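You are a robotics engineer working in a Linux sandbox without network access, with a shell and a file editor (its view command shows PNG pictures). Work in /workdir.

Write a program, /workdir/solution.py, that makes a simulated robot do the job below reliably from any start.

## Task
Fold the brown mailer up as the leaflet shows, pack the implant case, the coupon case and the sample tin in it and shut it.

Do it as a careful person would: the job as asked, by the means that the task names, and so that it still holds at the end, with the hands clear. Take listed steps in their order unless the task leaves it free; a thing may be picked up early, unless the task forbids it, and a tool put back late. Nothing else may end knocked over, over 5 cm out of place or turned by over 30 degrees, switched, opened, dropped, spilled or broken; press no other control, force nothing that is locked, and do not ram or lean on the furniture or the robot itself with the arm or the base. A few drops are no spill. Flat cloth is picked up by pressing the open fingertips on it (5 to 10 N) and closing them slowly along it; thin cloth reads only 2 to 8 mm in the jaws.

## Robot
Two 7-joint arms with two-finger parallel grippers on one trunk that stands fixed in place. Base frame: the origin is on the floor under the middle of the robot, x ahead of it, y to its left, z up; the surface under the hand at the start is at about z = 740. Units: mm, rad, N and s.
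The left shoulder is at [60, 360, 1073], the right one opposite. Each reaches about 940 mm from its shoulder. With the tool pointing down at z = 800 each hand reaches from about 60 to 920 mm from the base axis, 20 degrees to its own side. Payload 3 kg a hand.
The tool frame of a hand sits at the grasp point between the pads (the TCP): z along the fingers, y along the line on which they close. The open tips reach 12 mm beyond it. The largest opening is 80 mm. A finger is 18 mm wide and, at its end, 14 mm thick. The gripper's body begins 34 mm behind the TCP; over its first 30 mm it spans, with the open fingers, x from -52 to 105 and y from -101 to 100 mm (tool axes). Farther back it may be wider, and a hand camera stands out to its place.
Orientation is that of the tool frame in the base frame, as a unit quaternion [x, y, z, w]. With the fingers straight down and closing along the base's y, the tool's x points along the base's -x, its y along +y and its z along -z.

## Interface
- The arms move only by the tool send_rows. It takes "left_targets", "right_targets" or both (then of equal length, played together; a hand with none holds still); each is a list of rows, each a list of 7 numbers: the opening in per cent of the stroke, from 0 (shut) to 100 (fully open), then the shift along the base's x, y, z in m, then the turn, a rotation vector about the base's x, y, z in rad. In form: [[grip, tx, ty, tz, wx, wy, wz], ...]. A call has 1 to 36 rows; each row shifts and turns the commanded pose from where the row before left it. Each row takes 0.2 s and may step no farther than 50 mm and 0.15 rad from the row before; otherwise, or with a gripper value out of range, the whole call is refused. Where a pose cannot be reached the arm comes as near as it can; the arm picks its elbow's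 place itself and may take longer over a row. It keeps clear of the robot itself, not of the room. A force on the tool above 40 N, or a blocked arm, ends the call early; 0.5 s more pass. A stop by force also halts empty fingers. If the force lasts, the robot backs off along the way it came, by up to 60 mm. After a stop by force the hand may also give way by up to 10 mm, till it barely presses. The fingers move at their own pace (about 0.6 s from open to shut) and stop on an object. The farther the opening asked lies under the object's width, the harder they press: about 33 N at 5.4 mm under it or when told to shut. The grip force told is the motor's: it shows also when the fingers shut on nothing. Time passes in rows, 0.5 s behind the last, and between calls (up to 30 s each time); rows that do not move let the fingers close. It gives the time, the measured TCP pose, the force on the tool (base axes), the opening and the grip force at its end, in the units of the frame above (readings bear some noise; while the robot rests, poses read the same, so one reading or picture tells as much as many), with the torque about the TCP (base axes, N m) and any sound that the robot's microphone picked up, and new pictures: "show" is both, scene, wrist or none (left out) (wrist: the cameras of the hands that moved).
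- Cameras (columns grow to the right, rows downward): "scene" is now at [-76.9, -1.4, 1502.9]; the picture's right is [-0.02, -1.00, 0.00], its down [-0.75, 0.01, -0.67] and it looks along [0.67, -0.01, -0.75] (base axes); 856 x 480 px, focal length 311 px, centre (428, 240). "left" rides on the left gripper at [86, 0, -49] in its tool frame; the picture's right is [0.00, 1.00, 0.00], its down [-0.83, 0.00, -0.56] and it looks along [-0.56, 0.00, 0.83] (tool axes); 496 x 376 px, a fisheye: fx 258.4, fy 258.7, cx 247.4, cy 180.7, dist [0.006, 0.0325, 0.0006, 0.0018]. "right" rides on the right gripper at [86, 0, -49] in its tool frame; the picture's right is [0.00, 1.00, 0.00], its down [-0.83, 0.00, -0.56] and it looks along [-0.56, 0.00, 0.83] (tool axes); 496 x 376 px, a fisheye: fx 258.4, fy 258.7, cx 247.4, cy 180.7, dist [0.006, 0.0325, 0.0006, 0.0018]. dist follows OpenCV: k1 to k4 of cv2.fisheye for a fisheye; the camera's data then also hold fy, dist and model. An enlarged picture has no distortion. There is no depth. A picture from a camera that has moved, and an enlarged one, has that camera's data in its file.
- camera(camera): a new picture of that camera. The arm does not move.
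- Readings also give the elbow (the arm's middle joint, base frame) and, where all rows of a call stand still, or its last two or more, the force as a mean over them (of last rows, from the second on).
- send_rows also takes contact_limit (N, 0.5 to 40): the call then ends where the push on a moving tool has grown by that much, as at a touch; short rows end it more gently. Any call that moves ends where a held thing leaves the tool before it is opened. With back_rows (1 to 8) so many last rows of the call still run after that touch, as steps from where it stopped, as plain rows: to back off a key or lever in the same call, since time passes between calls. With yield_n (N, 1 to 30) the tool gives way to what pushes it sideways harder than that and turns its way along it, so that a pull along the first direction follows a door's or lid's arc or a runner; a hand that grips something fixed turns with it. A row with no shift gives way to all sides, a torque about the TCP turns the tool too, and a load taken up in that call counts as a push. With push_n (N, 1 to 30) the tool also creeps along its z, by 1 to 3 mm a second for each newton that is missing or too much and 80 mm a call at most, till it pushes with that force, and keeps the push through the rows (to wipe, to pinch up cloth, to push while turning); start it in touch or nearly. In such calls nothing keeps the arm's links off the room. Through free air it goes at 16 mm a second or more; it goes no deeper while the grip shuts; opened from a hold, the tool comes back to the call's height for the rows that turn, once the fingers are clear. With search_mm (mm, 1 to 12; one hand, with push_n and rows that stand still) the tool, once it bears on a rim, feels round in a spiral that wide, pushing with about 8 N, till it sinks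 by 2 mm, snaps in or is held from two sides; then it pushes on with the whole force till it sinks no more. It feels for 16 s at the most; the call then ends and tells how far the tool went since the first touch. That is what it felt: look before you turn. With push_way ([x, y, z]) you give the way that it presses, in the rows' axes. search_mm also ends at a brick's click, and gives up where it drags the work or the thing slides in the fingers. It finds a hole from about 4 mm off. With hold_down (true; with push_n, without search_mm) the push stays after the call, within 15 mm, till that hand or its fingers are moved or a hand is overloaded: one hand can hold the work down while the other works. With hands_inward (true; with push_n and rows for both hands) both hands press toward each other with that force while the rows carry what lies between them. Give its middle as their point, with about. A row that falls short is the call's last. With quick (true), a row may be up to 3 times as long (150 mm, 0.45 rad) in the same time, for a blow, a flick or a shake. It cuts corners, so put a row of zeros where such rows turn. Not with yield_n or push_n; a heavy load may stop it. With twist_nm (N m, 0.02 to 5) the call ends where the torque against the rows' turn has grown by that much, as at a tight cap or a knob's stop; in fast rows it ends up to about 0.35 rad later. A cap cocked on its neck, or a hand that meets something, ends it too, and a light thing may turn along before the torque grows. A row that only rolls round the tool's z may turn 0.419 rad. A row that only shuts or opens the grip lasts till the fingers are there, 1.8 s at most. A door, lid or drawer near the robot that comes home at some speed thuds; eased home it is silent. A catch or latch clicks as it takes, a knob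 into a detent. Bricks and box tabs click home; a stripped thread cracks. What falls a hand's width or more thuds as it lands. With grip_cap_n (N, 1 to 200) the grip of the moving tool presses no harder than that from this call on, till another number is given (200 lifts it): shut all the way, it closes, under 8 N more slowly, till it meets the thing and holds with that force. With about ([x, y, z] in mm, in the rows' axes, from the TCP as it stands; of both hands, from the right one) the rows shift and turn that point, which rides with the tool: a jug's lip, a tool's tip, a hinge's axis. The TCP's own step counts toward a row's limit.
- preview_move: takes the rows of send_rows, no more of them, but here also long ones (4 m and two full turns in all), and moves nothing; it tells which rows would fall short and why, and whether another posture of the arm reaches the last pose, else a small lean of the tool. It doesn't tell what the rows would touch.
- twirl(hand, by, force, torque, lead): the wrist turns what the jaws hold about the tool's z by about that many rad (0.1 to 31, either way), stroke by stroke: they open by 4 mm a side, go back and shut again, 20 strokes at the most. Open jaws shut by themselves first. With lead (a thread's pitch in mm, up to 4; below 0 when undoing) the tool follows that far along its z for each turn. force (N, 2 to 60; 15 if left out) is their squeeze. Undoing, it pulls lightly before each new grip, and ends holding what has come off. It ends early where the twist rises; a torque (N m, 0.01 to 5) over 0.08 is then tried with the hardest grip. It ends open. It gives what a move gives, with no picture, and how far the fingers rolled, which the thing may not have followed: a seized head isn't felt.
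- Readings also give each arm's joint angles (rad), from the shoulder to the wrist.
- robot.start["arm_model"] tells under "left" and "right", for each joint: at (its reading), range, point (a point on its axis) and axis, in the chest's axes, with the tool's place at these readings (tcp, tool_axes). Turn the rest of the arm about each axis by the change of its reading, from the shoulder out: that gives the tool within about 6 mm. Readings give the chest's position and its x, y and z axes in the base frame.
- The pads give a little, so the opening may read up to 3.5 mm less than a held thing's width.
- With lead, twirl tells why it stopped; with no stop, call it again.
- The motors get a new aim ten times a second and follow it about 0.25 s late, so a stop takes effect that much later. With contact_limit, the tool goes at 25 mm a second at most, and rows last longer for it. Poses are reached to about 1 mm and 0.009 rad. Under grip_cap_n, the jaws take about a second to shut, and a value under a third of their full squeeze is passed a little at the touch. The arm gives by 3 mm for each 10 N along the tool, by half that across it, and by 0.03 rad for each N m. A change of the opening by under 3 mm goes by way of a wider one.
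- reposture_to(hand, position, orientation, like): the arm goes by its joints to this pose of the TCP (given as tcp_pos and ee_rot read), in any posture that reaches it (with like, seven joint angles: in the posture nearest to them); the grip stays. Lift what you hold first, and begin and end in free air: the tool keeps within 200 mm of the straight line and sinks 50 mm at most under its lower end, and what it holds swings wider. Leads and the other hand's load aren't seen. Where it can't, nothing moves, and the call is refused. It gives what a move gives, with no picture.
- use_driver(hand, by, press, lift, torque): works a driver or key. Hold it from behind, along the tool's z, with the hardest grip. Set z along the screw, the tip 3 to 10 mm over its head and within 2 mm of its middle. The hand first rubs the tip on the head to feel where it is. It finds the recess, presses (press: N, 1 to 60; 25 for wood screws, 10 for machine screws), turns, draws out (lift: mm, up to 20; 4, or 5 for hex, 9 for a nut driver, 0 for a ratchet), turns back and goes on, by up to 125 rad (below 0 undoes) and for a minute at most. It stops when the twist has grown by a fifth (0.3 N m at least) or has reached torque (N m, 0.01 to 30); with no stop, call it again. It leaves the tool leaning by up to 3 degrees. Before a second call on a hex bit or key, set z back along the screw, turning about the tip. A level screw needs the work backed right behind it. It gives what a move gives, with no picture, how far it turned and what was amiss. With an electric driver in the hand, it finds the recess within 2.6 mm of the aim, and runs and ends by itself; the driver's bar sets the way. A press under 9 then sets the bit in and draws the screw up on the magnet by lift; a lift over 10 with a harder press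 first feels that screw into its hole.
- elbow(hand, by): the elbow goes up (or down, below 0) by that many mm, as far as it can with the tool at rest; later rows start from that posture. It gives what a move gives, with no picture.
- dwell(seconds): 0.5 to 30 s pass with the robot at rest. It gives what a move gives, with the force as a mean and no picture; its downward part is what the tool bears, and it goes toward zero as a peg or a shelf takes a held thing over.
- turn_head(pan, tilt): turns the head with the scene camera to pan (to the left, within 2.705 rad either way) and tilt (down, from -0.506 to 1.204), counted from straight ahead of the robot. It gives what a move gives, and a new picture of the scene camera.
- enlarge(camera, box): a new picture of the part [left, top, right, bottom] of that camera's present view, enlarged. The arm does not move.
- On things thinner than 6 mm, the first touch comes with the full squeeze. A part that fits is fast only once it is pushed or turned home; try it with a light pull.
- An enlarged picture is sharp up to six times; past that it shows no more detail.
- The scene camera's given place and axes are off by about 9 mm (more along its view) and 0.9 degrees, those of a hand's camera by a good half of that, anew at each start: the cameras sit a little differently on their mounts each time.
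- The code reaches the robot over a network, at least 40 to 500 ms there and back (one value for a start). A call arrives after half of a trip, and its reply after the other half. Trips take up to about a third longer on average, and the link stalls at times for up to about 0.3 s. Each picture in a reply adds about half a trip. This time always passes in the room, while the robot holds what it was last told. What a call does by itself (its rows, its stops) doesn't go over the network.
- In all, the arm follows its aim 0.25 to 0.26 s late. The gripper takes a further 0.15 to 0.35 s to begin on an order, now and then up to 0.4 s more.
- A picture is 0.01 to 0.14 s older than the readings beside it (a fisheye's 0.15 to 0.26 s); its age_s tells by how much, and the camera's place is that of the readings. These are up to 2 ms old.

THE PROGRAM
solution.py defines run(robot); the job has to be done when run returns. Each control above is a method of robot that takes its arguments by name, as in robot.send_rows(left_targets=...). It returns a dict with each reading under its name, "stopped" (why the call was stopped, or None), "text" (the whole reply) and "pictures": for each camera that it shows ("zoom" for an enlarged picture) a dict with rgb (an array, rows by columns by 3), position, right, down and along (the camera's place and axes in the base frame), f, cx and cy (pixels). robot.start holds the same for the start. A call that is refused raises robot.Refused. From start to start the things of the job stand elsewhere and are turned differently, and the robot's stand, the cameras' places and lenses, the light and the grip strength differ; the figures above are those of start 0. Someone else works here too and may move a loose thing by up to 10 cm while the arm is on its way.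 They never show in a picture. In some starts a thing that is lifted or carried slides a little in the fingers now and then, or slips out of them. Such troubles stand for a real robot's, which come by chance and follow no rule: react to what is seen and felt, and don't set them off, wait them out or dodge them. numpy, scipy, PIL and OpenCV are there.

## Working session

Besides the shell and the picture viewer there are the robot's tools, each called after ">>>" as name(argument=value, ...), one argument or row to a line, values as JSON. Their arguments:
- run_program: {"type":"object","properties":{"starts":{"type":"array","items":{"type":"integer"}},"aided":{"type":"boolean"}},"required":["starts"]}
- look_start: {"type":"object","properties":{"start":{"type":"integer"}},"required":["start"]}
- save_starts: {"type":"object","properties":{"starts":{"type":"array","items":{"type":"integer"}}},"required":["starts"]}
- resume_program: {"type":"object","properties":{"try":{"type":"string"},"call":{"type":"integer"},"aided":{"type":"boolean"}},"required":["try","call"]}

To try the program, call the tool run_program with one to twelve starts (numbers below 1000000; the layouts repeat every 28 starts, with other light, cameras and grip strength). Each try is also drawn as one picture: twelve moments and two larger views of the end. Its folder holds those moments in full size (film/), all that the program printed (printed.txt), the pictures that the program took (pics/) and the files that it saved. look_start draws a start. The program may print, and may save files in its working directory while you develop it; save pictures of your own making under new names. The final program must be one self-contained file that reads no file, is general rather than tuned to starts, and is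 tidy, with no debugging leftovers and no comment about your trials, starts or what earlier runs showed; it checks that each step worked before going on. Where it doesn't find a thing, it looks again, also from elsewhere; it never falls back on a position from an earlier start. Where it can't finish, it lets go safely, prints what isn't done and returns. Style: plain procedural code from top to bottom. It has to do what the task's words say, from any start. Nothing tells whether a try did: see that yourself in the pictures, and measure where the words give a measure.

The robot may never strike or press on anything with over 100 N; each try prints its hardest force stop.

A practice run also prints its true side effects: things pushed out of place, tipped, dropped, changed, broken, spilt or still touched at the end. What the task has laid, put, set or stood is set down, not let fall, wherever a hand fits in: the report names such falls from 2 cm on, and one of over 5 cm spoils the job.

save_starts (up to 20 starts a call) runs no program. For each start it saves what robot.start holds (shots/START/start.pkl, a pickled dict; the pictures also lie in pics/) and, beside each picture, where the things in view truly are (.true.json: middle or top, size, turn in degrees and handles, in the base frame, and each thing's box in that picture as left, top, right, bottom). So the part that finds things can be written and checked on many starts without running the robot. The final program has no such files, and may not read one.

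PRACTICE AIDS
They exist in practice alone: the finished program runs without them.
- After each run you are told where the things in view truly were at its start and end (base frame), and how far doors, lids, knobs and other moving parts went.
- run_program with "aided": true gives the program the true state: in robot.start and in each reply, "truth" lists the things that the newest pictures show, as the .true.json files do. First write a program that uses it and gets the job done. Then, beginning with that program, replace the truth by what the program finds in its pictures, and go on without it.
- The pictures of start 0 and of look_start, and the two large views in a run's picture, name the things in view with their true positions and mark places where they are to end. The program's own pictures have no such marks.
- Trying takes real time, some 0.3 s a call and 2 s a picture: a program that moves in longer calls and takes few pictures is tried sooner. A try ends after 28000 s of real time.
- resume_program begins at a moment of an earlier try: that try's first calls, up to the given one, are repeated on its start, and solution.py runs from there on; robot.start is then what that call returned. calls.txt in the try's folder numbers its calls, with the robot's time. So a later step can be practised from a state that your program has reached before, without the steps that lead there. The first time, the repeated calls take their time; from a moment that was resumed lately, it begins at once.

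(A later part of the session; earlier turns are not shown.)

```bash
cd /workdir; sed -n 1,300p src/d_steps.py
```

```text
# ---------------------------------------------------------------- the flat blank

def measure_room():
    rest_both()
    S['scene'] = take('scene', call('turn_head', pan=0, tilt=0.9))
    find_blank(S['scene'])
    pictures = calibrate()
    S['edge'] = find_edge([pictures[0], pictures[2]])
    survey()
    for name in ITEMS:
        if name not in S['items']:
            locate(name)


def box_place():
    return vec(BOX['x'], BOX['y'], BOX['yaw'])


def edge_place():
    """Where the blank lies with its front wall partly over the table's edge."""
    return vec(S['edge'] + 75, np.interp(S['edge'], (280, 400), (-10, 50)), -90)


def work_place():
    """Where both hands reach the mailer well."""
    return vec(max(490, S['edge'] + 90), 0, -90)


def ground_needed(*places):
    """The ground that the card and the fingers beside it cover on the way through these places."""
    flat = card_points({'x': 0, 'y': 0, 'yaw': 0})[::3]
    flat = np.vstack([flat, block((-170, 170), (-95, 95), (0,)), block((-270, 270), (-10, 10), (0,)),
                      block((-200, 200), range(-100, 181, 40), (0,))])
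    return np.vstack([spin('z', yaw).apply(flat) + (x, y, 0) for start, end in zip(places, places[1:])
                      for x, y, yaw in np.linspace(start, end, 12)])


def corner_finger(hand, place, way, gap, height):
    """The shut fingers in the corner between an ear and a side wall of a blank at this place."""
    s, turn = SIDE[hand], spin('z', place[2])
    point = vec(*place[:2], TABLE + TIP + height) + turn.apply([s * (146.4 + gap), -s * way * (66.5 + gap), 0])
    return pose(point, turn * spin('z', -90 - 90 * s) * DOWN, 0)


def push_blank(goal):
    """Push the blank along the table with a fingertip in two opposite corners, until one catches or rides up."""
    place, way = box_place(), 1 if BOX['yaw'] > goal[2] else -1
    heights = dict.fromkeys(SIDE, 1.6)

    def skim(places, gap):
        reply = play({hand: paced(4, *(corner_finger(hand, p, way, gap, heights[hand]) for p in places)) for hand in SIDE},
                     contact_limit=15)
        for hand in SIDE:
            heights[hand] += 0.5 * (1.3 - tip_height(hand))
        return not reply['stopped'] and not any(force(hand)[2] > 2.5 and tip_height(hand) > 2.2 for hand in SIDE)

    play({hand: travel(hand, corner_finger(hand, place, way, 8, 9)) for hand in SIDE})
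    gripping = all(skim([place], gap) for gap in (8, 8, 8, 2, 2))
    for _ in range(4):
        error = goal - box_place()
        if not gripping or np.all(np.abs(error) < (4, 12, 2.5)):
            break
        count = int(max(np.linalg.norm(error[:2]) / 4, abs(error[2]) / 1.5)) + 1
        for steps in np.array_split(np.full((count, 3), error / count), (count + 11) // 12):
            gripping = skim(place + steps.cumsum(0), 2)
            moved = steps.sum(0) * (1 if gripping else 0.5)
            place = place + moved
            BOX.update(zip(('x', 'y', 'yaw'), box_place() + moved))
            if not gripping:
                break
        else:
            look()
    play({hand: [shifted(here(hand), s * gap, -s * way * gap, z) for gap, z in ((0, 3), (1, 7), (2, 13))] for hand, s in SIDE.items()})


def slide_to_edge():
    for _ in range(6):
        rest_both()
        look()
        if np.all(np.abs(edge_place() - box_place()) < (7, 25, 4)):
            return
        make_room(ground_needed(box_place(), edge_place(), work_place()))
        push_blank(edge_place())
    raise Trouble("the blank is not at the table's edge")


def start_back_wall():
    """Tip the blank over the table's edge, get a finger under its far end and bend the back crease."""
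    if BOX['back'] + BOX['lid'] > 12:
        return
    slide_to_edge()
    u, brink = -25, in_box(vec(S['edge'], BOX['y'], TABLE))[1]
    lever = brink + 111

    def presser(lean, tilt, above=0):
        point = (u, brink - lever * cos(tilt), 3 + above - lever * sin(tilt))
        return opened(pad_at(point, tool(0, 0, -lean), (0, -1), 0, 108), 80)

    def lifter(point, lean, depth):
        return pad_at(point, tool(180, 0, lean), (0, 1), depth)

    play({'left': travel('left', lifter((u, 290, 12), 12, 0)), 'right': travel('right', presser(16, 0, 7))})
    move('right', [presser(16, tilt) for tilt in (-4, 0, 3, 6, 9, 12, 14)])
    move('left', paced(2.5, lifter((u, 273, 12), 12, 0)))
    move('right', [presser(*step) for step in ((12, 13), (8, 10), (5, 7), (2, 3), (0, 0), (-1.5, -3))])
    hold_down('right', 20, touching=True)
    S['holds']['right'] = 'front edge'
    radius, first = np.hypot(225.7, 30.1), np.degrees(np.arctan2(30.1, 225.7))

    def rim(angle, extra=0):
        reach = radius - min(4, (angle - first) / 4) + extra
        return vec(u, 51.5 + reach * cos(angle), 1.5 + reach * sin(angle))

    move('left', [lifter(rim(angle), 12, 20) for angle in np.arange(first + 2, 30, 2.5)]
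         + [lifter(rim(angle), 12 * (65 - angle) / 35, 20) for angle in range(30, 66, 5)])
    move('left', paced(15, lifter(rim(45) + (0, 8, 0), 0, 20), lifter(rim(30) + (0, 12, 10), 0, 0),
                       lifter(rim(30) + (0, 12, 80), 0, 0)))
    rest('left')
    look({'back': 16, 'lid': 4})
    require(BOX['back'] + BOX['lid'] > 12, 'the back wall has not begun to rise')


# ---------------------------------------------------------------- the front and back walls

def pin_flap(hand, u, newtons, lean):
    """Hold the mailer down by the side flap that lies flat under this hand."""
    if S['holds'][hand] != ('flap', u):
        spot = tips_at((SIDE[hand] * u, 0, 8), side_tool(hand, lean), 60)
        move(hand, travel(hand, shifted(spot, z=22)) + paced(10, spot))
        hold_down(hand, newtons)
        S['holds'][hand] = ('flap', u)
        rest(OTHER[hand])
        look()


def fold_front_wall():
    """Raise the front wall by its overhanging edge and press it far enough over to make it stand."""
    pin_flap('right', 154, 25, 22)

    def pad(angle, radius, depth, off=0):
        point = vec(48, -51.5 - radius * cos(angle) - off * sin(angle), 1.5 + radius * sin(angle) - off * cos(angle))
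        return pad_at(point, tool(180, np.interp(angle, (6, 48), (-6, -14)), -22), (0, -1), depth)

    move('left', travel('left', shifted(pad(0, 83, 22), z=30), 110) + paced(8, pad(0, 81, 22), pad(0, 71, 22)))
    move('left', [pad(angle, 71 - min(3, angle / 12), 22) for angle in range(3, 43, 3)])
    move('left', [pad(angle, 69, 20) for angle in range(48, 111, 6)] + [pad(angle, 54, 0, 1.5) for angle in range(114, 145, 6)])
    for angle in range(148, 171, 2):
        move('left', [pad(angle, 54, 0, 1.5)] * 2)
        pressed = np.linalg.norm(force('left')) > 18.5
        if pressed:
            break
    clear = shifted(pad(85, 54, 0, 1.5), z=22)
    move('left', [pad(back, 54, 0, 1.5) for back in range(angle - 10, 80, -10)] + paced(25, clear, shifted(clear, u=-110, z=30)))
    rest('left')
    look({'front': 86})
    require(pressed and BOX['front'] > 70, 'the front wall does not stand')


def raise_back_wall():
    """Swing the back wall and the lid up by the tuck flap's edge, until a hand can get astride the lid."""
    def pad(angle, radius):
        point = (15, 51.5 + radius * cos(angle), 1.5 + radius * sin(angle))
        return pad_at(point, tool(180, -5, 12 * min(1, (90 - angle) / 40)), (0, 1), np.interp(angle, (50, 100), (24, 34)))

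    pin_flap('right', 154, 25, 22)
    for top in (102, 116, 126):
        _, v, z = on_panel('tuck', 0, 282, BOX) - (0, 51.5, 1.5)
        first, radius = np.degrees(np.arctan2(z, v)), np.hypot(v, z)
        move('left', travel('left', pad(first, radius + 14), 40))
        move('left', [pad(first, radius + 8), pad(first, radius + 3)]
             + [pad(angle, radius + 0.5 - min(3, (angle - first) / 5)) for angle in np.arange(first + 3, top + 1, 4)])
        move('left', [pad(angle, 229) for angle in range(top - 6, 44, -7)] + [pad(44, 245)])
        rest('left')
        look({'back': BOX['back'] + 15, 'lid': BOX['lid'] + 3})
        if clearance(lid_corner(BOX['back'], BOX['lid'])) > 14:
            return
    raise Trouble('the back wall has not risen')


def astride(angles, point, azimuth, flip, opening=None):
    """A hand in the lid's plane, its fingertips at a point of the flat blank, its wrist toward an azimuth."""
    rotation, shift = frames(angles)['lid']
    along, closing = -vec(cos(azimuth), sin(azimuth), 0), vec(0, 0, flip)
    axes = Rot.from_matrix(rotation @ np.c_[np.cross(closing, along), closing, along])
    return tips_at(rotation @ point + shift, heading() * axes, opening)


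def lid_corner(back, lid, along=0):
    """A hand astride the lid's left corner, so many mm along from the wing toward the tuck flap."""
    return astride({'back': back, 'lid': lid}, vec(-75.6 + along * sin(140), 197.1 - along * cos(140), 1.5), 140, -1)


def pinch_lid(along=0):
    corner = lid_corner(BOX['back'], BOX['lid'], along)
    require(clearance(corner) > 5 and BOX['back'] + BOX['lid'] < 105, 'the lid is not where a hand can take it')
    move('left', travel('left', opened(drawn_back(corner, 110), 80)) + paced(20, corner))
    grip('left', 0, 5)
    require(1.5 < width('left') < 5, 'the lid is not in the fingers')


def release_lid():
    grip('left', 48)
    move('left', paced(20, drawn_back(here('left'), 100)))


def fold_back_wall():
    """Fold the back wall well over, with the lid bent away from it so that its weight is off the wall."""
    pin_flap('right', 154, 25, 22)
    pinch_lid()
    stops = np.array([(BOX['back'], BOX['lid']), (58, -26), (75, -48), (110, -80),
                      (135, -100), (144, -106), (87, -60)])
    for start, end in zip(stops, stops[1:]):
        count = int(np.abs(end - start).max() / 3.5) + 3
        move('left', [lid_corner(*angles) for angles in np.linspace(start, end, count)[1:]])
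    release_lid()
    rest('left')
    look({'back': 60, 'lid': -50})
    require(BOX['back'] > 50 and BOX['lid'] < -38, 'the back wall does not stand')


def over_front(hand, u, outer, inner, height=38, opening=None):
    """The jaws across the front wall, with the pads at these two values of v."""
    return tips_at((SIDE[hand] * u, (outer + inner) / 2, height), side_tool(hand), inner - outer if opening is None else opening)


def pinch_front(hand, u=62):
    """Hold the mailer by its front wall. On the way down the palm rights a mailer that has tipped backward."""
    if S['holds'][hand] != ('front', u):
        high, middle, low = (over_front(hand, u, -80, -8, height) for height in (110, 55, LOWEST))
        move(hand, travel(hand, high) + paced(20, middle) + paced(7, low))
        move(hand, [over_front(hand, u, -53, -50, LOWEST, opening) for opening in (32, 32, 16, 0, 0, 0, 0)])
        require(1.5 < width(hand) < 5, 'the front wall is not in the fingers')
        S['holds'][hand] = ('front', u)


def slide_to(goal):
    pinch_front('left', 35)
    rest('right')
    BOX.update(zip(('x', 'y', 'yaw'), goal))
    move('left', paced(8, over_front('left', 35, -53, -50, LOWEST, 0)))
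    rest('left')
    look()
    require(np.all(np.abs(goal - box_place()) < (15, 15, 5)), 'the mailer is not at its place')


def slide_to_work_place():
    make_room(ground_needed(box_place(), work_place()))
    slide_to(work_place())


# ---------------------------------------------------------------- the ears

def ear_fingers(hand, end, u, v, stop, height):
    """The outer finger at (u, v) sweeps an ear, while the inner one at v = stop props its wall."""
    s, angle = SIDE[hand], np.degrees(np.arcsin((v - stop) / 94))
    return tips_at((s * (u - 47 * cos(angle)), end * (v + stop) / 2, height), tool(-90 + s * end * angle), 80)


EAR_SWEEP = [(131, 80, 48, 36), (128, 60, 48, 38), (124, 38, 48, 38), (110, 22, 48, 38), (92, 20, 46, 38), (78, 28, 44, 38)]
EAR_RETREAT = [(84, 24, 38, 40), (104, 16, 34, 44), (124, 20, 30, 50)]


def sweep_ear(hand, end, stops):
    path = [ear_fingers(hand, end, *stop) for stop in stops]
    retreat = [ear_fingers(hand, end, *stop) for stop in EAR_RETREAT]
    move(hand, travel(hand, shifted(path[0], z=80)) + paced(20, path[0]))
    move(hand, paced(6, *path[1:]))
    move(hand, paced(10, *retreat) + paced(20, shifted(retreat[-1], z=76)))


def fold_back_ear(hand):
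    pin_flap(OTHER[hand], 195, 20, 6)
    sweep_ear(hand, 1, [(162, 101, 39, 50), (162, 101, 66, 34), (134, 101, 66, 34), *EAR_SWEEP, (69, 38, 44, 38)])
    rest(hand)
    look({f'{hand} back ear': 71, 'back': 56})
    require(BOX[f'{hand} back ear'] > 50, f'the {hand} back ear is not folded in')


def fold_front_ear(hand):
    """Sweep the ear in, then pinch it flat against the front wall so that it stays square."""
    pin_flap(OTHER[hand], 195, 20, 6)
    sweep_ear(hand, -1, [(131, 97, 30, 36), (131, 92, 42, 36), *EAR_SWEEP])
    move(hand, paced(20, over_front(hand, 122, -82, -28, 130), over_front(hand, 122, -82, -28)))
    move(hand, paced(6, over_front(hand, 62, -82, -28)))
    move(hand, [over_front(hand, 62, -55 - 27 * k, -48 + 20 * k) for k in (0.8, 0.6, 0.4, 0.2, 0.1)]
         + [over_front(hand, 62, -53, -46, opening=0)] * 4)
    caught = 4.2 < width(hand) < 12
    move(hand, [over_front(hand, 62, -53.5, v) for v in (-44, -44, -40, -32, -24, -16, -8, 0, 8, 8)]
         + paced(20, over_front(hand, 62, -62, 8), over_front(hand, 62, -62, 8, 130)))
    rest(hand)
    look({f'{hand} front ear': 97})
    require(caught, f'the {hand} front ear is not folded in')


# ---------------------------------------------------------------- the side walls

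def start_side_wall(hand):
    """Tilt the mailer by its front wall, get a finger under the side flap's end and swing the flap up."""
    s, holder = SIDE[hand], OTHER[hand]
    rest(hand)
```

```bash
cd /workdir; sed -n 300,600p src/d_steps.py; cat src/e_run.py
```

```text
    rest(hand)
    if S['holds'][holder] != ('front', 62):
        rest(holder)
        look()
    make_room([world(s * u, 0, 0) for u in range(200, 271, 10)])
    pinch_front(holder)
    held = here(holder)

    def tilted(angle):
        return swung(held, (-s * 93.5, 0, 0), (0, -s, 0), angle)

    def pad(angle, radius, opening=80):
        point = (s * (93.5 + radius * cos(angle)), 0, 1.5 + radius * sin(angle))
        return pad_at(point, tool(-90, s * 15 * min(1, (90 - angle) / 40)), (s, 0), 22, opening)

    move(hand, travel(hand, shifted(pad(16, 165), z=110)))
    move(holder, [tilted(angle) for angle in (2, 4, 6, 8, 10)])
    move(hand, paced(20, pad(16, 165)))
    move(hand, paced(4, pad(18, 152), pad(20, 146)))
    play({hand: [pad(angle, 145) for angle in np.linspace(22, 40, 8)], holder: [tilted(angle) for angle in np.linspace(9, 0, 8)]})
    move(hand, [pad(angle, 143, opening) for angle, opening in np.linspace((44, 76), (85, 30), 10)])
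    move(hand, [pad(angle, 143, 30) for angle in np.linspace(80, 36, 7)])
    rest(hand)
    look({f'{hand} wall': 35})
    require(BOX[f'{hand} wall'] > 25, f'the {hand} wall has not begun to rise')


def across_side(hand, inner, height, span, v, lean):
    """The jaws across a side wall, the inner pad at u = inner."""
    return tips_at((SIDE[hand] * (inner + span / 2), v, height), tool(-90, 0, lean), span)


def stand_side_wall(hand, v, lean):
    """Push the side flap upright with the inner finger's back."""
    def at(angle):
        return across_side(hand, 109.5 + 145 * cos(angle), 145 * sin(angle) - 16.5, 52, v, lean)

    first = BOX[f'{hand} wall'] - 8
    later = [at(92), across_side(hand, 50, 70, 52, v, lean)]
    move(hand, travel(hand, shifted(at(first), z=75), later=later) + paced(20, at(first)))
    move(hand, [at(angle) for angle in np.linspace(first, 92, 17)])


def roll_side_wall(hand, v, lean):
    """Bend the flap over the ears, prop the wall with the outer finger and stroke the flap's end down inside."""
    def over(angle, radius):
        return across_side(hand, 104 - radius * sin(angle) + 5 * cos(angle), 70 + radius * cos(angle) + 4 * sin(angle), 52, v, lean)

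    def down(angle, radius, outer=95.5):
        inner = 86.7 - radius * cos(angle) - 1.5 * sin(angle)
        return across_side(hand, inner, 70.5 - radius * sin(angle) + 1.5 * cos(angle), outer - inner, v, lean)

    move(hand, [over(angle, 55) for angle in range(5, 46, 7)] + [over(angle, 52) for angle in range(50, 91, 8)]
         + [down(angle, 35, 104) for angle in (0, 6, 11)])
    move(hand, [down(12, 35, outer) for outer in (100, 95.5, 95.5, 95.5)])
    move(hand, [down(angle, 36) for angle in range(18, 43, 8)] + [down(angle, 44) for angle in range(46, 65, 6)])
    ease(OTHER[hand], 2)


def latch_side_wall(hand, v, lean):
    """Squeeze the two layers together on the rise, then drag the inner one down till its tab clicks home."""
    def jaws(height, span, opening=None):
        return opened(across_side(hand, 95.2 - span, height, span, v, lean), opening or span)

    S['clicks'] = 0
    for extra in (0, 2, 4, 5, 5, 5, 5, 5):
        move(hand, [jaws(z + extra, span) for z, span in ((30, 29), (30, 26), (31, 23), (32, 20), (33.5, 17), (35, 14), (36.5, 11))]
             + [jaws(z + extra, 9, 7) for z in (38, 39, 40, 40, 40)])
        for z in (34, 30, 26, 22, 19) if width(hand) < 10.5 else ():
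            move(hand, [jaws(z + extra, 9, 7)] * 3)
            if S['clicks'] or force(hand)[2] > 24:
                break
        move(hand, [jaws(32 + extra, 9, 7)] * 2 + [jaws(32 + extra, 29)] * 3)
        if S['clicks']:
            break
    move(hand, lifted(hand, 110))
    return S['clicks'] > 0


def latched(hand):
    return {f'{hand} wall': 90, f'{hand} strip': 81, f'{hand} inner wall': 99, f'{hand} front ear': 90, f'{hand} back ear': 90}


def back_ear_grip(back):
    point = on_panel('right back ear', 121, 101.5, {'back': back, 'right back ear': 90})
    return pose(world(*point), tool(-90, 0, 96 - back))


def lock_left_wall():
    """The right hand holds the back wall up by its ear while the left hand rolls the left wall over."""
    pinch_front('left')
    ear = back_ear_grip(BOX['back'])
    move('right', travel('right', opened(shifted(ear, u=6, z=75), 48)) + paced(15, shifted(ear, u=6)))
    move('right', paced(3, opened(ear, 16)) + [opened(ear, 0)] * 4)
    require(1.5 < width('right') < 5, 'the back ear is not in the fingers')
    move('right', [back_ear_grip(back) for back in np.linspace(BOX['back'], 68, 12)])
    S['holds']['right'] = 'back ear'
    rest('left')
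    hold_down('right', 8, touching=True)
    look({'back': 66, 'right back ear': 89})
    stand_side_wall('left', -28, -10)
    held = here('right')
    move('right', [swung(held, (0, 51.5, 1.5), (1, 0, 0), angle) for angle in np.linspace(2, 23, 8)])
    hold_down('right', 12, touching=True)
    roll_side_wall('left', -28, -10)
    clicked = latch_side_wall('left', -31, -6)
    rest_both()
    look({**latched('left'), 'back': 88, 'right back ear': 80})
    require(clicked and BOX['left wall'] > 80, 'the left wall is not locked')


def press_top(hand, newtons, u, lean):
    spot = tips_at((SIDE[hand] * u, 0, 80), side_tool(hand, lean), 48)
    move(hand, travel(hand, shifted(spot, z=20)) + paced(10, spot))
    hold_down(hand, newtons)
    S['holds'][hand] = 'top'


def lock_right_wall():
    press_top('left', 10, 84, 28)
    stand_side_wall('right', 0, 0)
    roll_side_wall('right', 0, 0)
    clicked = latch_side_wall('right', 0, 0)
    rest_both()
    look(latched('right'))
    require(clicked and BOX['right wall'] > 80, 'the right wall is not locked')


def seat_side_wall(hand):
    """Press the wall's top flat, which drives the tab fully into its slot."""
    press_top(hand, 20, 80, 0)
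    height = tip_height(hand)
    rest(hand)
    look({f'{hand} strip': 94, f'{hand} inner wall': 85})
    require(68 < height < 74, f'the {hand} wall is not seated')


# ---------------------------------------------------------------- packing and shutting

def is_inside(place):
    return place is not None and np.all(np.abs(in_box(vec(*place[:2], 0))[:2]) < (70, 35))


def shows_inside(hand, name):
    """Look down into the mailer for a thing, on its floor or on the other things."""
    picture = hand_view(hand, travel(hand, tips_at((0, 45, 150), tool(-90))))
    rest(hand)
    return any(is_inside(find_item(picture, name, world(0, 0, 0)[:2], 130, floor)) for floor in (3, 21, 38))


def put_in(name, u):
    """Put a thing into the mailer at u, as low as the hand's body allows. The mailer makes way for the hand."""
    if 'mailer' in hemmed_in_by(name):
        slide_to(box_place() + (0, SIDE[hand_for(name)] * 70, 0))
    hand, rotation = pick(name, ground_needed(box_place(), box_place())), tool(-90)
    carry_low(name, world(SIDE[hand] * 270, 4, 0), BOX['yaw'] + 90)
    carry(name, paced(25, tips_at((SIDE[hand] * 215, 4, 100), rotation), tips_at((u, 4, 100), rotation)))
    carry(name, paced(15, tips_at((u, 4, 52), rotation)))
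    set_down(hand, tips_at((u, 4, LOWEST - 0.5), rotation), 10)
    require(shows_inside(hand, name), f'the {name} is not in the mailer')


def pack(name, u):
    rest_both()
    look()
    on_table = name in survey() and not is_inside(S['items'][name])
    if on_table or not shows_inside('left', name):
        put_in(name, u)
    S['packed'].append(name)


LID_TILT = 28           # the lid's tilt from upright at which its wings have entered the mailer
TUCK_SPAN = 45          # the opening that holds the tuck flap bent against the lid


def lid_at(elevation):
    return {'back': 87, 'lid': elevation - 87}


def beside_wing(hand, u, ahead, span=56, opening=None):
    """The jaws astride the upright lid from the side, the front pad this far ahead of the lid's middle."""
    s = SIDE[hand]
    return astride(lid_at(90), vec(s * u, 180.5, 1.5 + ahead - span / 2), 90 - s * 75, -s, span if opening is None else opening)


def with_lid(p, angle=LID_TILT):
    """A pose that has gone along with the upright lid as it tilts forward."""
    return swung(p, on_panel('lid', 0, 120.5, lid_at(90)), (1, 0, 0), angle)


def on_right_wall(u, z):
    """The right hand nearly level, so that its fingers bear on the wall's top outside the lid's way."""
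    return tips_at((u, -8, z), tool(180, 80), 48)


def stroke_wing(hand):
    """Stroke a wing forward and in, until it is a little past square."""
    later = [beside_wing(hand, 70, 26), with_lid(beside_wing(hand, 70, 26))] + [on_right_wall(88, 81)] * (hand == 'right')
    move(hand, travel(hand, beside_wing(hand, 175, -34), later=later) + paced(20, beside_wing(hand, 120, -34)))
    move(hand, [beside_wing(hand, 82 + 40 * cos(angle), 40 * sin(angle) - 14) for angle in range(-20, 91, 8)]
         + [beside_wing(hand, 78, 26)] * 2)
    require(abs(force(hand)[0]) < 8, f'the {hand} wing did not give')


def leave_wing(hand, u):
    """Draw the hand off sideways from the tilted lid."""
    move(hand, [with_lid(beside_wing(hand, u + out, 27)) for out in (0, 0, 6, 14, 28, 50, 80, 110)])


def fold_wings():
    """Stand the lid up, pinch the right wing flat against it, and guide the left wing into the mailer.

    The left wing is bent no more than it needs, since its spring helps to keep the lid down.
    """
    require(BOX['left wing'] < 20, 'the wings are in the way of a new hold on the lid')
    rest_both()
    look({'lid': BOX['lid'], 'right wing': BOX['right wing']})
    pinch_lid(13)
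    move('left', [lid_corner(*angles, 13) for angles in np.linspace((BOX['back'], BOX['lid']), (87, 3), 16)])
    BOX.update({'lid': -10, 'right wing': 30})
    S['holds']['left'] = 'lid'
    stroke_wing('right')
    move('right', [beside_wing('right', u, 26) for u in (73, 68, 63, 58)]
         + [beside_wing('right', 58, 1.5 + gap / 2, gap) for gap in (48, 36, 24, 16)] + [beside_wing('right', 58, 4.5, 6, 0)] * 4)
    require(4 < width('right') < 9, 'the right wing is not folded')
    BOX['right wing'] = 103
    S['holds'].update(left=None, right='lid')
    release_lid()
    BOX['left wing'] = 60
    stroke_wing('left')
    play({hand: [with_lid(here(hand), angle) for angle in np.linspace(3, LID_TILT, 10)] for hand in SIDE})
    leave_wing('left', 78)


def round_tuck(elevation, fold, lean, span=TUCK_SPAN):
    """One fingertip on the bent tuck flap and the other one behind the lid."""
    depth = (TUCK_SPAN - 3) * sin(elevation - lean) / sin(fold)
    front = on_panel('tuck', -5, 220 + depth, {**lid_at(elevation), 'tuck': fold}, 0)
    return pad_at(front, tool(180, 0, -lean), (0, -1), 0, span)


def on_lid(elevation, lean):
    return pad_at(on_panel('lid', -5, 187, lid_at(elevation), 0), tool(180, 0, -lean), (0, 1), 0, TUCK_SPAN)


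def bend_tuck():
    """Bend the tuck flap of the tilted lid forward and keep it between the left hand's fingers."""
    crease, wide = on_panel('lid', -5, 220, lid_at(90)), TUCK_SPAN + 12

    def behind(fold):
        point = crease + 44 * vec(0, cos(90 + fold), sin(90 + fold))
        return with_lid(tips_at(point + (0, wide / 2 + 14 * np.clip((95 - fold) / 15, 0, 1), 0), tool(180), wide))

    move('left', travel('left', drawn_back(behind(-25), 45), 90, [behind(90), on_lid(180, -4)]) + paced(20, behind(-25)))
    move('left', [behind(fold) for fold in range(-15, 100, 8)]
         + [round_tuck(90 + LID_TILT, fold, lean, wide) for fold, lean in ((104, 27), (104, 22), (102, 16))]
         + [round_tuck(90 + LID_TILT, *step) for step in ((98, 12, wide - 6), (94, 10), (92, 10), (92, 10))])


def tuck_in():
    """The right hand goes from the wing to hold the mailer down, and the left one leads the tuck flap in."""
    bend_tuck()
    move('right', [opened(here('right'), 56)] * 2)
    leave_wing('right', 58)
    look({**lid_at(120), 'tuck': 87, 'left wing': 87})
    move('right', paced(20, on_right_wall(140, 92)) + paced(10, on_right_wall(88, 90), on_right_wall(88, 85)))
    hold_down('right', 10)
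    S['holds']['right'] = 'top'
    move('left', [round_tuck(elevation, np.interp(elevation, (118, 136), (96, 118)), np.interp(elevation, (118, 150), (10, 20)))
                  for elevation in range(120, 151, 3)])
    move('left', [on_lid(elevation, min(19, 173 - elevation)) for elevation in range(153, 178, 3)])
    move('left', [on_lid(180, -4)] * 6)


def square_front_wall():
    """The tuck flap has pushed the front wall outward on its way in; push it back."""
    before = tips_at((-30, -88, 57), tool(180, 0, -20), 0)
    move('left', paced(5, shifted(here('left'), z=10)) + paced(15, shifted(before, z=45), before))
    move('left', paced(4, shifted(before, v=12)))
    move('left', [here('left')] * 25, push_n=4, push_way=heading().apply([0, 1, 0]).tolist())
    move('left', paced(8, before))


def lid_is_down():
    """With the hands clear of it, look from the side for card where a lid that has sprung up would be."""
    rest_both()
    look({**lid_at(179), 'tuck': 87, 'left wing': 90})
    picture = hand_view('left', travel('left', tips_at((-230, 0, 105), side_tool('left', 20), 80)))
    card = brownness(picture) > 0
    rest('left')
    shut, ajar = (silhouette(card_pixels(picture, {**BOX, **lid_at(elevation)}), card.shape) for elevation in (172, 160))
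    return card[(ajar > 0) & (cv2.dilate(shut, np.ones((3, 3), np.uint8)) == 0) & ~picture['hidden']].mean() < 0.25


def shut_lid():
    fold_wings()
    tuck_in()
    square_front_wall()
    require(lid_is_down(), 'the lid has sprung up')
# ---------------------------------------------------------------- the job

def back_off():
    """After a step that failed: set down what is carried, take the hands away and measure the mailer."""
    hand, S['carrying'] = S['carrying'], None
    if hand and width(hand) > 30:
        set_down(hand, shifted(here(hand), z=6 - tip_height(hand)), 10)
    rest_both(keep=(('flap', 154), ('flap', 195)))
    if 'edge' in S:
        look()


def attempt(task, step, *arguments):
    """Do a step, and try it again if it does not work."""
    S['task'], S['failures'] = task, 0
    while True:
        try:
            return step(*arguments)
        except Exception as trouble:
            print(f'Trying to {task}: {trouble}.')
            S['failures'] += 1
            back_off()
            require(S['failures'] < 3, str(trouble))


def run(robot):
    S.clear()
    S.update(robot=robot, reply=robot.start, aim={}, carrying=None, items={}, packed=[], clicks=0, failures=0,
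             holds=dict.fromkeys(SIDE), press=dict.fromkeys(SIDE, 0), mount={camera: np.zeros(6) for camera in ('scene', *SIDE)})
    S['bad turns'] = []
    BOX.update(dict.fromkeys(FOLDS, 0), x=500, y=0, yaw=-90)
    S['opening'] = {hand: min(80, width(hand)) for hand in SIDE}
    read_arm_models(robot.start)
    for hand in SIDE:
        take_aim_from_readings(hand)
    try:
        attempt('find the blank and the things', measure_room)
        attempt("slide the blank to the table's edge", slide_to_edge)
        attempt('start the back crease', start_back_wall)
        attempt('fold the front wall', fold_front_wall)
        attempt('raise the back wall', raise_back_wall)
        attempt('fold the back wall', fold_back_wall)
        attempt('slide the mailer in from the edge', slide_to_work_place)
        for hand in SIDE:
            attempt(f'fold the {hand} back ear', fold_back_ear, hand)
            attempt(f'fold the {hand} front ear', fold_front_ear, hand)
        for hand in SIDE:
            attempt(f'start the {hand} wall', start_side_wall, hand)
        attempt('lock the left wall', lock_left_wall)
        attempt('lock the right wall', lock_right_wall)
        for hand in SIDE:
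            attempt(f'seat the {hand} wall', seat_side_wall, hand)
        attempt('pack the implant case', pack, 'implant case', -24)
        attempt('pack the coupon case', pack, 'coupon case', 29)
        attempt('pack the sample tin', pack, 'sample tin', -18)
        attempt('shut the lid', shut_lid)
        print('The mailer is folded, packed and shut.')
    except Exception as trouble:
        print(f"Not done: I could not {S['task']} ({trouble}), nor do the steps after it.")
        try:
            rest_both()
        except (Trouble, robot.Refused):
            print('A hand could not be taken clear.')
```

```bash
cd /workdir; cat sm; cat lg; cat mk.py; ./sm 110 | cut -c1-220 | head -120
```

```text
#!/bin/sh
# sm RUN [FROM] : summary of a log
for d in runs/$1*; do echo "#### $d"; sed -n "/^== step ${2:-1} /,\$p" $d/log.txt | grep -e '^== step' -e share -e '!!' -e REFUSED -e stopped -e 'out of reach' | sed -e 's/ t=[0-9]*//' -e 's/  */ /g' -e 's/|l .* > / > /' -e 's/real [0-9]*//' | cut -c1-${W:-230}; done
#!/bin/sh
# lg RUN FROM TO : part of a log
sed -n "/^== step $2 /,/^== step ${3:-99} /p" runs/$1*/log.txt | grep -v -e ' enlarg *$' -e ' rest:' -e ' let_go:' | grep -v -P ' rise:[^>]*$' | grep -v -P ' repost [^>]*$' | sed -e 's/ t=[0-9]*//' -e 's/  */ /g' -e 's/\[ /[/g' -e 's/\.0\b//g' -e 's/hand out of reach, approached as far as the arm can//' | cut -c1-${W:-200}
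"""python3 - < mk.py reads its words from mk.args:  final | hook [stop=N] | resume RUN N [stop=N] [extra=file]"""
import glob,base64,sys,os
a=os.environ.get('A','hook').split(); kw=dict(w.split('=') for w in a if '=' in w); a=[w for w in a if '=' not in w]
src=''.join(open(f).read() for f in sorted(glob.glob('/workdir/src/[a-e]_*.py')))
if a[0]!='final':
    src+=open('/workdir/src/hook.py').read()
    src+="D['stop']=%d\n"%int(kw.get('stop',99))
    if a[0]=='resume':
        f=glob.glob(f'/workdir/runs/{a[1]}*/state_{int(a[2]):02d}.pkl')[0]
        import pickle; st=pickle.load(open(f,'rb')); print(f.split('/')[-2],'call',st['n'],st['task'])
        src+="D['from']=%d\nD['blob']=%r\n"%(int(a[2]),base64.b64encode(open(f,'rb').read()))
    if 'extra' in kw: src+=open(kw['extra']).read()
compile(src,'s','exec'); open('/workdir/solution.py','w').write(src)
#### runs/110_start40
== step 1 find the blank and the things call 0 
== step 2 slide the blank to the table's edge call 13 
 share 0.84/399 at 434 159 -117 err u-0.1 v0.7 yaw-0.1 
#27 set_down:1009  > ["stopped in row 3 (left hand): the force on the tool changed by as much as was asked; the commanded pose now lies on the row's line, as far along as th"]
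#44 set_down:1009  > ["stopped in row 3 (right hand): the force on the tool changed by as much as was asked; the commanded pose now lies on the row's line, as far along as t"]
#61 set_down:1009  > ["stopped in row 3 (right hand): the force on the tool changed by as much as was asked; the commanded pose now lies on the row's line, as far along as t"]
 share 0.87/249 at 372 -1 -90 err u-0.7 v0.5 yaw-0.2 
#82 rise:403  > ["left hand out of reach, approached as far as the arm can: row 2 (row 2: the arm would meet the robot's body; short by 5.0 mm and 0.0 rad)"]
#83 rise:403  > ["left hand out of reach, approached as far as the arm can: row 1 (row 1: the arm would meet the robot's body; short by 17.0 mm and 0.0 rad)"]
 !! a pose was out of reach
#84 raise_elbow:409 elbow  > ['left hand out of reach, approached as far as the arm can: row 1']
#85 rise:403  > ["left hand out of reach, approached as far as the arm can: row 2 (row 2: the arm would meet the robot's body; short by 30.0 mm and 0.0 rad)"]
 !! a pose was out of reach
#86 raise_elbow:409 elbow  > ['left hand out of reach, approached as far as the arm can: row 1']
 share 0.86/419 at 371 -0 -90 err u-0.1 v0.6 yaw-0.1 
== step 3 start the back crease call 92 
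 share 0.85/416 at 371 -0 -90 err u-0.1 v0.7 yaw-0.1 
 share 0.89/302 at 372 0 -90 err u0.1 v0.4 yaw-0.3 B=20/19
== step 4 fold the front wall call 105 
 share 0.83/364 at 371 -0 -90 err u-0.1 v0.8 yaw-0.3 B=19/19
 share 0.81/310 at 379 -0 -91 err u0.6 v0.5 yaw0.1 F=86/92 B=19/19 eFL=-10/0 eFR=-10/0
== step 5 raise the back wall call 128 
 share 0.82/402 at 378 -0 -91 err u-0.3 v0.4 yaw-0.2 F=86/93 B=42/43 Lid=1/4 eFL=-10/0 eFR=-10/0
== step 6 fold the back wall call 135 
 share 0.82/298 at 373 -1 -90 err u0.6 v0.9 yaw-0.3 F=86/93 B=63/63 Lid=-50/-49 eFL=-10/0 eFR=-10/0
== step 7 slide the mailer in from the edge call 149 
 share 0.83/423 at 490 -0 -90 err u-0.2 v-0.2 yaw-0.2 eFL=-10/0 eFR=-10/0
== step 8 fold the left back ear call 163 
 share 0.84/316 at 490 -0 -90 err u-0.1 v0.0 yaw-0.2 F=86/94 B=58/60 Lid=-50/-51 eFL=-10/0 eFR=-10/0
 share 0.85/312 at 490 -0 -90 err u-0.1 v0.1 yaw-0.3 F=86/94 B=56/58 Lid=-52/-52 eBL=71/72 eFR=-10/0
== step 9 fold the left front ear call 175 
 share 0.87/312 at 490 0 -90 err u0.0 v0.3 yaw-0.3 F=86/95 B=56/58 Lid=-52/-53 eFL=93/97 eBL=71/72 eFR=-10/0
== step 10 fold the right back ear call 186 
 share 0.87/323 at 490 -0 -90 err u-0.3 v0.1 yaw-0.3 F=86/95 B=56/58 Lid=-52/-53 eFL=93/97 eBL=71/71 eFR=-10/0
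 share 0.86/321 at 490 -0 -90 err u-0.3 v0.1 yaw-0.3 F=86/96 B=56/58 Lid=-52/-52 eFL=93/97 eBL=71/71 eBR=73/73
== step 11 fold the right front ear call 202 
 share 0.88/322 at 490 -0 -90 err u-0.4 v-0.0 yaw-0.2 F=86/96 B=56/58 Lid=-52/-52 eFL=93/97 eBL=71/71 eFR=93/97 eBR=73/73
== step 12 start the left wall call 213 
 share 0.86/417 at 490 -0 -90 err u-0.1 v0.2 yaw-0.3 eFL=93/97 eBL=71/72 eFR=93/97 eBR=73/73
 share 0.81/249 at 491 0 -90 err u0.3 v0.0 yaw-0.4 tilt1 F=90/97 B=56/57 eFL=93/97 eBL=71/72 oL=35/36 eFR=93/97 eBR=72/73
== step 13 start the right wall call 234 
 share 0.85/413 at 491 -0 -90 err u-0.4 v0.5 yaw-0.3 eFL=93/97 eBL=71/71 oL=35/36 eFR=93/97 eBR=72/73
 share 0.83/220 at 491 0 -90 err u0.3 v0.4 yaw-0.4 F=90/98 B=57/57 eFL=93/97 eBL=71/71 oL=35/36 eFR=93/97 eBR=73/73 oR=35/36
== step 14 lock the left wall call 255 
 share 0.83/323 at 492 1 -91 err u0.5 v-0.1 yaw-0.4 F=86/98 B=66/66 Lid=-52/-52 eBL=71/72 eFR=93/97 eBR=89/89 oR=34/35
 share 0.77/393 at 493 1 -91 err u-0.1 v0.4 yaw0.5 eFL=90/90 oL=90/90 tL=81/81 iL=98/99 eFR=93/97 eBR=84/86 oR=34/35
== step 15 lock the right wall call 288 
 share 0.75/347 at 493 8 -90 err u-0.2 v-0.2 yaw0.3 eFL=89/90 eBL=89/90 oL=90/90 tL=82/81 iL=97/99 eFR=89/90 oR=90/90 tR=83/81 iR=97/99
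== step 16 seat the left wall call 316 
 share 0.76/347 at 493 8 -90 err u0.2 v-0.2 yaw0.3 eFL=89/90 eBL=89/90 oL=90/90 tL=94/94 iL=85/85 eFR=89/90 oR=90/90 tR=83/81 iR=97/99
== step 17 seat the right wall call 326 
 share 0.76/349 at 493 8 -90 err u-0.4 v-0.3 yaw0.4 eFL=89/90 eBL=89/90 oL=90/90 tL=94/94 iL=85/85 eFR=89/90 oR=90/90 tR=95/94 iR=85/85
== step 18 pack the implant case call 336 
 share 0.75/347 at 493 8 -90 err u-0.4 v-0.3 yaw0.4 eFL=89/90 eBL=89/90 oL=90/90 tL=94/94 iL=85/85 eFR=89/90 oR=90/90 tR=95/94 iR=85/85
#348 carry_low:1004  > ['stopped in row 14 (left hand): the held thing left the tool; the commanded pose is now the measured one']
 !! TROUBLE a move was stopped (stopped in row 14 (left hand): the held thing left the tool; the commanded pose is now the measured one)
 share 0.76/349 at 493 8 -90 err u-0.3 v-0.3 yaw0.4 eFL=89/90 eBL=89/90 oL=90/90 tL=94/94 iL=85/85 eFR=89/90 oR=90/90 tR=95/94 iR=85/85
 share 0.75/348 at 493 8 -90 err u-0.3 v-0.2 yaw0.4 eFL=89/90 eBL=89/90 oL=90/90 tL=94/94 iL=85/85 eFR=89/90 oR=90/90 tR=95/94 iR=85/85
== step 19 pack the coupon case call 373 
 share 0.76/351 at 493 8 -90 err u-0.3 v-0.2 yaw0.4 eFL=89/90 eBL=89/90 oL=90/90 tL=94/94 iL=85/85 eFR=89/90 oR=90/90 tR=95/94 iR=85/85
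== step 20 pack the sample tin call 394 
 share 0.76/347 at 493 8 -90 err u-0.3 v-0.4 yaw0.4 eFL=89/90 eBL=89/90 oL=90/90 tL=94/94 iL=85/85 eFR=89/90 oR=90/90 tR=95/94 iR=85/85
#409 set_down:1009  > ["stopped in row 7 (right hand): the force on the tool changed by as much as was asked; the commanded pose now lies on the row's line, as far along as t"]
== step 21 shut the lid call 415 
 share 0.77/342 at 493 7 -90 err u-0.6 v-0.3 yaw0.4 eFL=89/90 eBL=89/90 oL=90/90 tL=94/94 iL=85/85 eFR=89/90 wR=-0/-8 oR=90/90 tR=95/94 iR=85/85
 share 0.94/165 at 498 7 -92 err u-0.0 v0.7 yaw0.4 F=86/101 B=89/89 Lid=30/30 T=88/87 wL=86/87 tL=94/94 eBR=89/91 wR=103/103 oR=90/90 tR=94/94 iR=85/85
#453 tuck_in:1628  > ['stopped in row 4 (left hand): the held thing left the tool; the commanded pose is now the measured one']
 share 0.97/218 at 500 6 -93 err u0.4 v0.3 yaw0.0 eFL=90/90 eBL=90/90 wL=89/90 oL=90/90 tL=93/94 iL=86/85 eFR=90/90 eBR=90/91 oR=90/90 tR=95/94 iR=85/85
#### runs/110_start56
== step 1 find the blank and the things call 0 
== step 2 slide the blank to the table's edge call 13 
 share 0.84/391 at 606 -51 -137 err u-0.5 v-0.2 yaw0.3 
#27 set_down:1009  > ["stopped in row 3 (left hand): the force on the tool changed by as much as was asked; the commanded pose now lies on the row's line, as far along as th"]
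#60 push_blank:1123  > ["stopped in row 10 (right hand): the force on the tool changed by as much as was asked; the commanded pose now lies on the row's line, as far along as "]
 share 0.85/437 at 521 17 -107 err u0.4 v-0.1 yaw0.2 
 share 0.89/210 at 474 48 -91 err u0.7 v0.8 yaw0.2 
 share 0.90/210 at 472 48 -90 err u0.9 v0.7 yaw0.4 
 share 0.86/418 at 472 48 -91 err u1.4 v0.2 yaw0.5 
== step 3 start the back crease call 90 
 share 0.86/417 at 472 48 -91 err u1.3 v0.2 yaw0.5 
 share 0.93/230 at 471 49 -91 err u0.7 v-0.2 yaw0.5 B=19/19
== step 4 fold the front wall call 103 
 share 0.86/312 at 471 49 -90 err u0.6 v-0.2 yaw0.5 B=19/19
 share 0.85/293 at 478 49 -92 err u0.5 v0.1 yaw-0.2 F=87/93 B=19/19 eFL=-11/0 eFR=-11/0
== step 5 raise the back wall call 127 
 share 0.86/373 at 478 48 -92 err u-0.0 v0.2 yaw-0.3 F=87/93 B=42/44 eFL=-11/0 eFR=-11/0
== step 6 fold the back wall call 134 
 share 0.85/294 at 474 48 -91 err u1.4 v0.3 yaw-0.4 F=87/93 B=62/61 Lid=-48/-46 eFL=-11/0 eFR=-11/0
== step 7 slide the mailer in from the edge call 148 
 share 0.85/418 at 489 -0 -90 err u0.9 v-0.2 yaw0.2 eFL=-11/0 eFR=-11/0
== step 8 fold the left back ear call 163 
 share 0.87/312 at 489 -0 -90 err u1.0 v-0.1 yaw0.3 F=87/94 B=58/59 Lid=-48/-48 eFL=-11/0 eFR=-11/0
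 share 0.87/314 at 489 -0 -90 err u0.9 v-0.1 yaw0.2 F=87/95 B=53/55 Lid=-49/-49 eBL=74/74 eFR=-11/0
== step 9 fold the left front ear call 176 
 share 0.89/315 at 489 0 -90 err u1.2 v0.6 yaw0.3 F=87/95 B=53/55 Lid=-49/-49 eFL=93/97 eBL=73/74 eFR=-11/0
== step 10 fold the right back ear call 187 
 share 0.91/330 at 489 -0 -90 err u0.7 v0.6 yaw0.2 F=87/96 B=53/55 Lid=-49/-50 eFL=93/97 eBL=73/74 eFR=-11/0
 share 0.90/322 at 490 -0 -90 err u0.6 v0.5 yaw0.2 F=87/96 B=54/55 Lid=-50/-50 eFL=93/97 eBL=73/74 eBR=70/70
== step 11 fold the right front ear call 204 
 share 0.92/322 at 492 -0 -90 err u0.7 v0.0 yaw-0.3 F=87/96 B=54/55 Lid=-50/-50 eFL=93/97 eBL=73/73 eFR=94/97 eBR=70/70
== step 12 start the left wall call 215 
 share 0.89/419 at 492 -0 -90 err u1.0 v0.4 yaw-0.3 eFL=93/97 eBL=73/74 eFR=94/97 eBR=70/70
 share 0.86/245 at 492 -1 -90 err u0.5 v0.3 yaw-0.3 F=90/97 B=55/55 eFL=93/97 eBL=74/74 oL=35/36 eFR=93/97 eBR=70/70
== step 13 start the right wall call 236 
 share 0.87/415 at 492 -1 -90 err u0.1 v0.3 yaw-0.2 eFL=93/97 eBL=74/74 oL=35/35 eFR=93/97 eBR=70/70
 share 0.88/221 at 492 -1 -90 err u0.7 v-0.3 yaw-0.2 F=89/98 B=56/56 eFL=93/97 eBL=73/74 oL=35/35 eFR=93/97 eBR=70/71 oR=35/36
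== step 14 lock the left wall call 257 
 share 0.89/319 at 494 0 -91 err u1.2 v0.1 yaw0.5 F=87/98 B=65/66 Lid=-50/-49 eBL=73/74 eFR=93/97 eBR=89/89 oR=35/36
 share 0.86/400 at 495 -1 -91 err u0.2 v-0.3 yaw-0.4 eFL=89/81 oL=90/90 tL=81/81 iL=98/99 eFR=93/97 eBR=82/84 oR=34/35
== step 15 lock the right wall call 289 
#299 roll_side_wall:1413  > ['stopped in row 5 (left hand): the force on the tool passed its limit at 40 N (the readings are from after the stop); the commanded pose is now the mea']
 share 0.87/365 at 497 -0 -91 err u0.9 v0.1 yaw-0.1 eFL=89/81 oL=90/90 tL=84/81 iL=96/99 eFR=89/82 eBR=89/84 oR=90/90 tR=82/81 iR=98/99
== step 16 seat the left wall call 317 
 share 0.86/370 at 497 0 -91 err u0.3 v0.2 yaw-0.0 eFL=90/81 oL=90/90 tL=92/94 iL=87/85 eFR=89/82 eBR=89/84 oR=90/90 tR=82/81 iR=98/99
== step 17 seat the right wall call 328 
 share 0.88/368 at 496 -0 -91 err u0.6 v-0.3 yaw-0.0 eFL=89/81 oL=90/90 tL=92/94 iL=87/85 eFR=90/82 eBR=90/84 oR=90/90 tR=92/94 iR=87/85
== step 18 pack the implant case call 339 
 share 0.87/369 at 496 -0 -91 err u0.5 v-0.3 yaw-0.0 eFL=89/80 oL=90/90 tL=92/94 iL=87/85 eFR=90/82 eBR=90/84 oR=90/90 tR=92/94 iR=87/85
== step 19 pack the coupon case call 360 
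```

```bash
cd /workdir; ls runs/110_start40 | grep -v pkl | head -30; cat runs/110_start40/printed.txt | head; W=260 ./lg 110_start40 18 19 | head -60
```

```text
calls.txt
film
film.png
joints.txt
log.txt
pics
printed.txt
solution.py
Trying to pack the implant case: a move was stopped (stopped in row 14 (left hand): the held thing left the tool; the commanded pose is now the measured one).
The mailer is folded, packed and shut.
== step 18 pack the implant case call 336 real 488
 share 0.75/347 at 493 8 -90 err u-0.4 v-0.3 yaw0.4 eFL=89/90 eBL=89/90 oL=90/90 tL=94/94 iL=85/85 eFR=89/90 oR=90/90 tR=95/94 iR=85/85
 item implant case [427.2 482.8 179. ] [426, 479, 749] 180 0
 item coupon case [469.9 -360.4 1. ] [471, -359, 748] 0 0
 item sample tin [590.7 -315.8 97.9] [591, -315, 749] 96 0
 item implant case [427.2 482.8 179. ] [426, 479, 749] 180 0
 item coupon case [469.8 -360.4 1. ] [471, -359, 748] 0 0
 item sample tin [590.6 -315.9 97.1] [591, -315, 749] 96 0
#341 lies_under:949 |l [-474.4 -68.2 60.2] F[-0.8 -0.6 -0.1] w79.8 |r [408.3 -60.5 247.5] F[-0.2 -0.7 0.6] w48.5
#342 lies_under:952 |l [-474.6 -68.2 60.3] F[-0.6 -0.1 0.2] w79.8 |r [408.1 -60.4 247.4] F[0. 0. 0.6] w48.5
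 item implant case [424.6 479.8 179. ] [426, 479, 749] 180 0
#343 lies_under:949 |l [-475. -68.7 27. ] F[1. -0.1 -0.2] w79.8 |r [408.5 -60.6 247.4] F[-0.2 -0.1 -0.5] w48.5
#344 lies_under:952 |l [-475.1 -68.8 26.6] F[-0.3 0.9 -0.9] w79.8 |r [408.2 -60.5 247.4] F[0.2 0.6 0.2] w48.5
 item implant case [426. 479.5 0. ] [426, 479, 749] 180 0
#345 pick:975 |l [-474.6 -69.5 8.6] F[-0.3 -0.1 -0.4] w79.8 |r [408.3 -60.6 247.5] F[-0.7 -0.3 -0.5] w48.5
#346 pick:976 |l [-474.8 -69.5 8.6] F[-0.4 -0.1 -0.3] w53.7 |r [408.2 -60.5 247.4] F[0.2 0.7 0.3] w48.5
#347 pick:979 |l [-473.8 -69. 33.2] F[-0.8 0.2 -1.3] w53.7 |r [408.1 -60.4 247.4] F[0.8 -0.1 -0.5] w48.5
#348 carry_low:1004 |l [-269.4 2.9 34. ] F[-0.3 -0.2 -0.9] w0 |r [408.2 -60.5 247.4] F[-0. 0.7 0. ] w48.5 > ['stopped in row 14 (left hand): the held thing left the tool; the commanded pose is now the measured one']
 !! TROUBLE a move was stopped (stopped in row 14 (left hand): the held thing left the tool; the commanded pose is now the measured one)
 share 0.76/349 at 493 8 -90 err u-0.3 v-0.3 yaw0.4 eFL=89/90 eBL=89/90 oL=90/90 tL=94/94 iL=85/85 eFR=89/90 oR=90/90 tR=95/94 iR=85/85
 share 0.75/348 at 493 8 -90 err u-0.3 v-0.2 yaw0.4 eFL=89/90 eBL=89/90 oL=90/90 tL=94/94 iL=85/85 eFR=89/90 oR=90/90 tR=95/94 iR=85/85
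 item implant case [479.9 338.2 178. ] [479, 336, 749] 179 0
 item coupon case [469.8 -360.4 1. ] [471, -359, 748] 0 0
 item sample tin [590.6 -315.9 97.1] [591, -315, 749] 96 0
 item implant case [479.8 338. 178. ] [479, 336, 749] 179 0
 item coupon case [469.9 -360.4 1. ] [471, -359, 748] 0 0
 item sample tin [590.7 -315.8 97.9] [591, -315, 749] 96 0
#357 lies_under:949 |l [-328.3 -15.3 61.6] F[0.6 -0.6 -0.4] w80 |r [408.4 -60.4 247.4] F[0.7 -0.3 -0.1] w48.5
#358 lies_under:952 |l [-328.6 -15.5 61.5] F[0.2 0. 0. ] w80 |r [408.4 -60.4 247.4] F[0.4 -0.4 -0.3] w48.5
 item implant case [477.5 336.1 179. ] [479, 336, 749] 179 0
#359 lies_under:949 |l [-330.2 -16.2 26.5] F[-0.3 -0.4 0.6] w80 |r [408.4 -60.4 247.4] F[-0.1 -0. -0.1] w48.5
#360 lies_under:952 |l [-330.1 -16.1 26.8] F[0.7 1.2 -0.2] w80 |r [408.4 -60.4 247.4] F[0.7 -0.1 -0.1] w48.5
 item implant case [478.9 336. 179. ] [479, 336, 749] 179 0
#361 pick:975 |l [-330.5 -15.9 9.7] F[-0.5 0.3 0.7] w80 |r [408.2 -60.3 247.4] F[-1. 0.5 -0.1] w48.5
#362 pick:976 |l [-330.4 -16. 9.8] F[-0.3 -0.2 -0.1] w53.8 |r [408.4 -60.4 247.4] F[-0.3 0.6 0. ] w48.5
#363 pick:979 |l [-329.2 -16.4 33.3] F[-0.2 0.3 -1.5] w53.8 |r [408.3 -60.4 247.4] F[0.2 0. -0.1] w48.5
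#364 carry_low:1004 |l [-270.3 4.1 34.8] F[1. -0.3 -1.7] w53.8 |r [408.3 -60.4 247.5] F[1. 0. 0.2] w48.5
#365 put_in:1514 |l [-23.3 3.4 100.4] F[0.1 -0.6 0. ] w53.8 |r [408.3 -60.4 247.4] F[0.2 -0.1 0.4] w48.5
#366 put_in:1515 |l [-23.7 3.9 52. ] F[1. 0.9 -1.4] w53.8 |r [408.3 -60.4 247.4] F[-0.1 0.1 0.3] w48.5
#367 set_down:1009 |l [-23.3 4.4 29. ] F[-0.8 -0.4 -1.1] w53.8 |r [408.3 -60.4 247.4] F[-0.4 -0.1 -0.2] w48.5
#368 set_down:1011 |l [-23.2 4.3 29.1] F[-0.1 0.7 0.6] w63.7 |r [408.4 -60.4 247.4] F[0.2 -0.1 -0.4] w48.5
#371 shows_inside:1503 |l [-0.7 45. 149.8] F[0.5 -0.5 -0.5] w63.7 |r [408.4 -60.4 247.4] F[0.9 0. -0.1] w48.5
 item implant case [495.9 31.8 1. ] [498, 31, 752] -180 0
== step 19 pack the coupon case call 373 real 526
```

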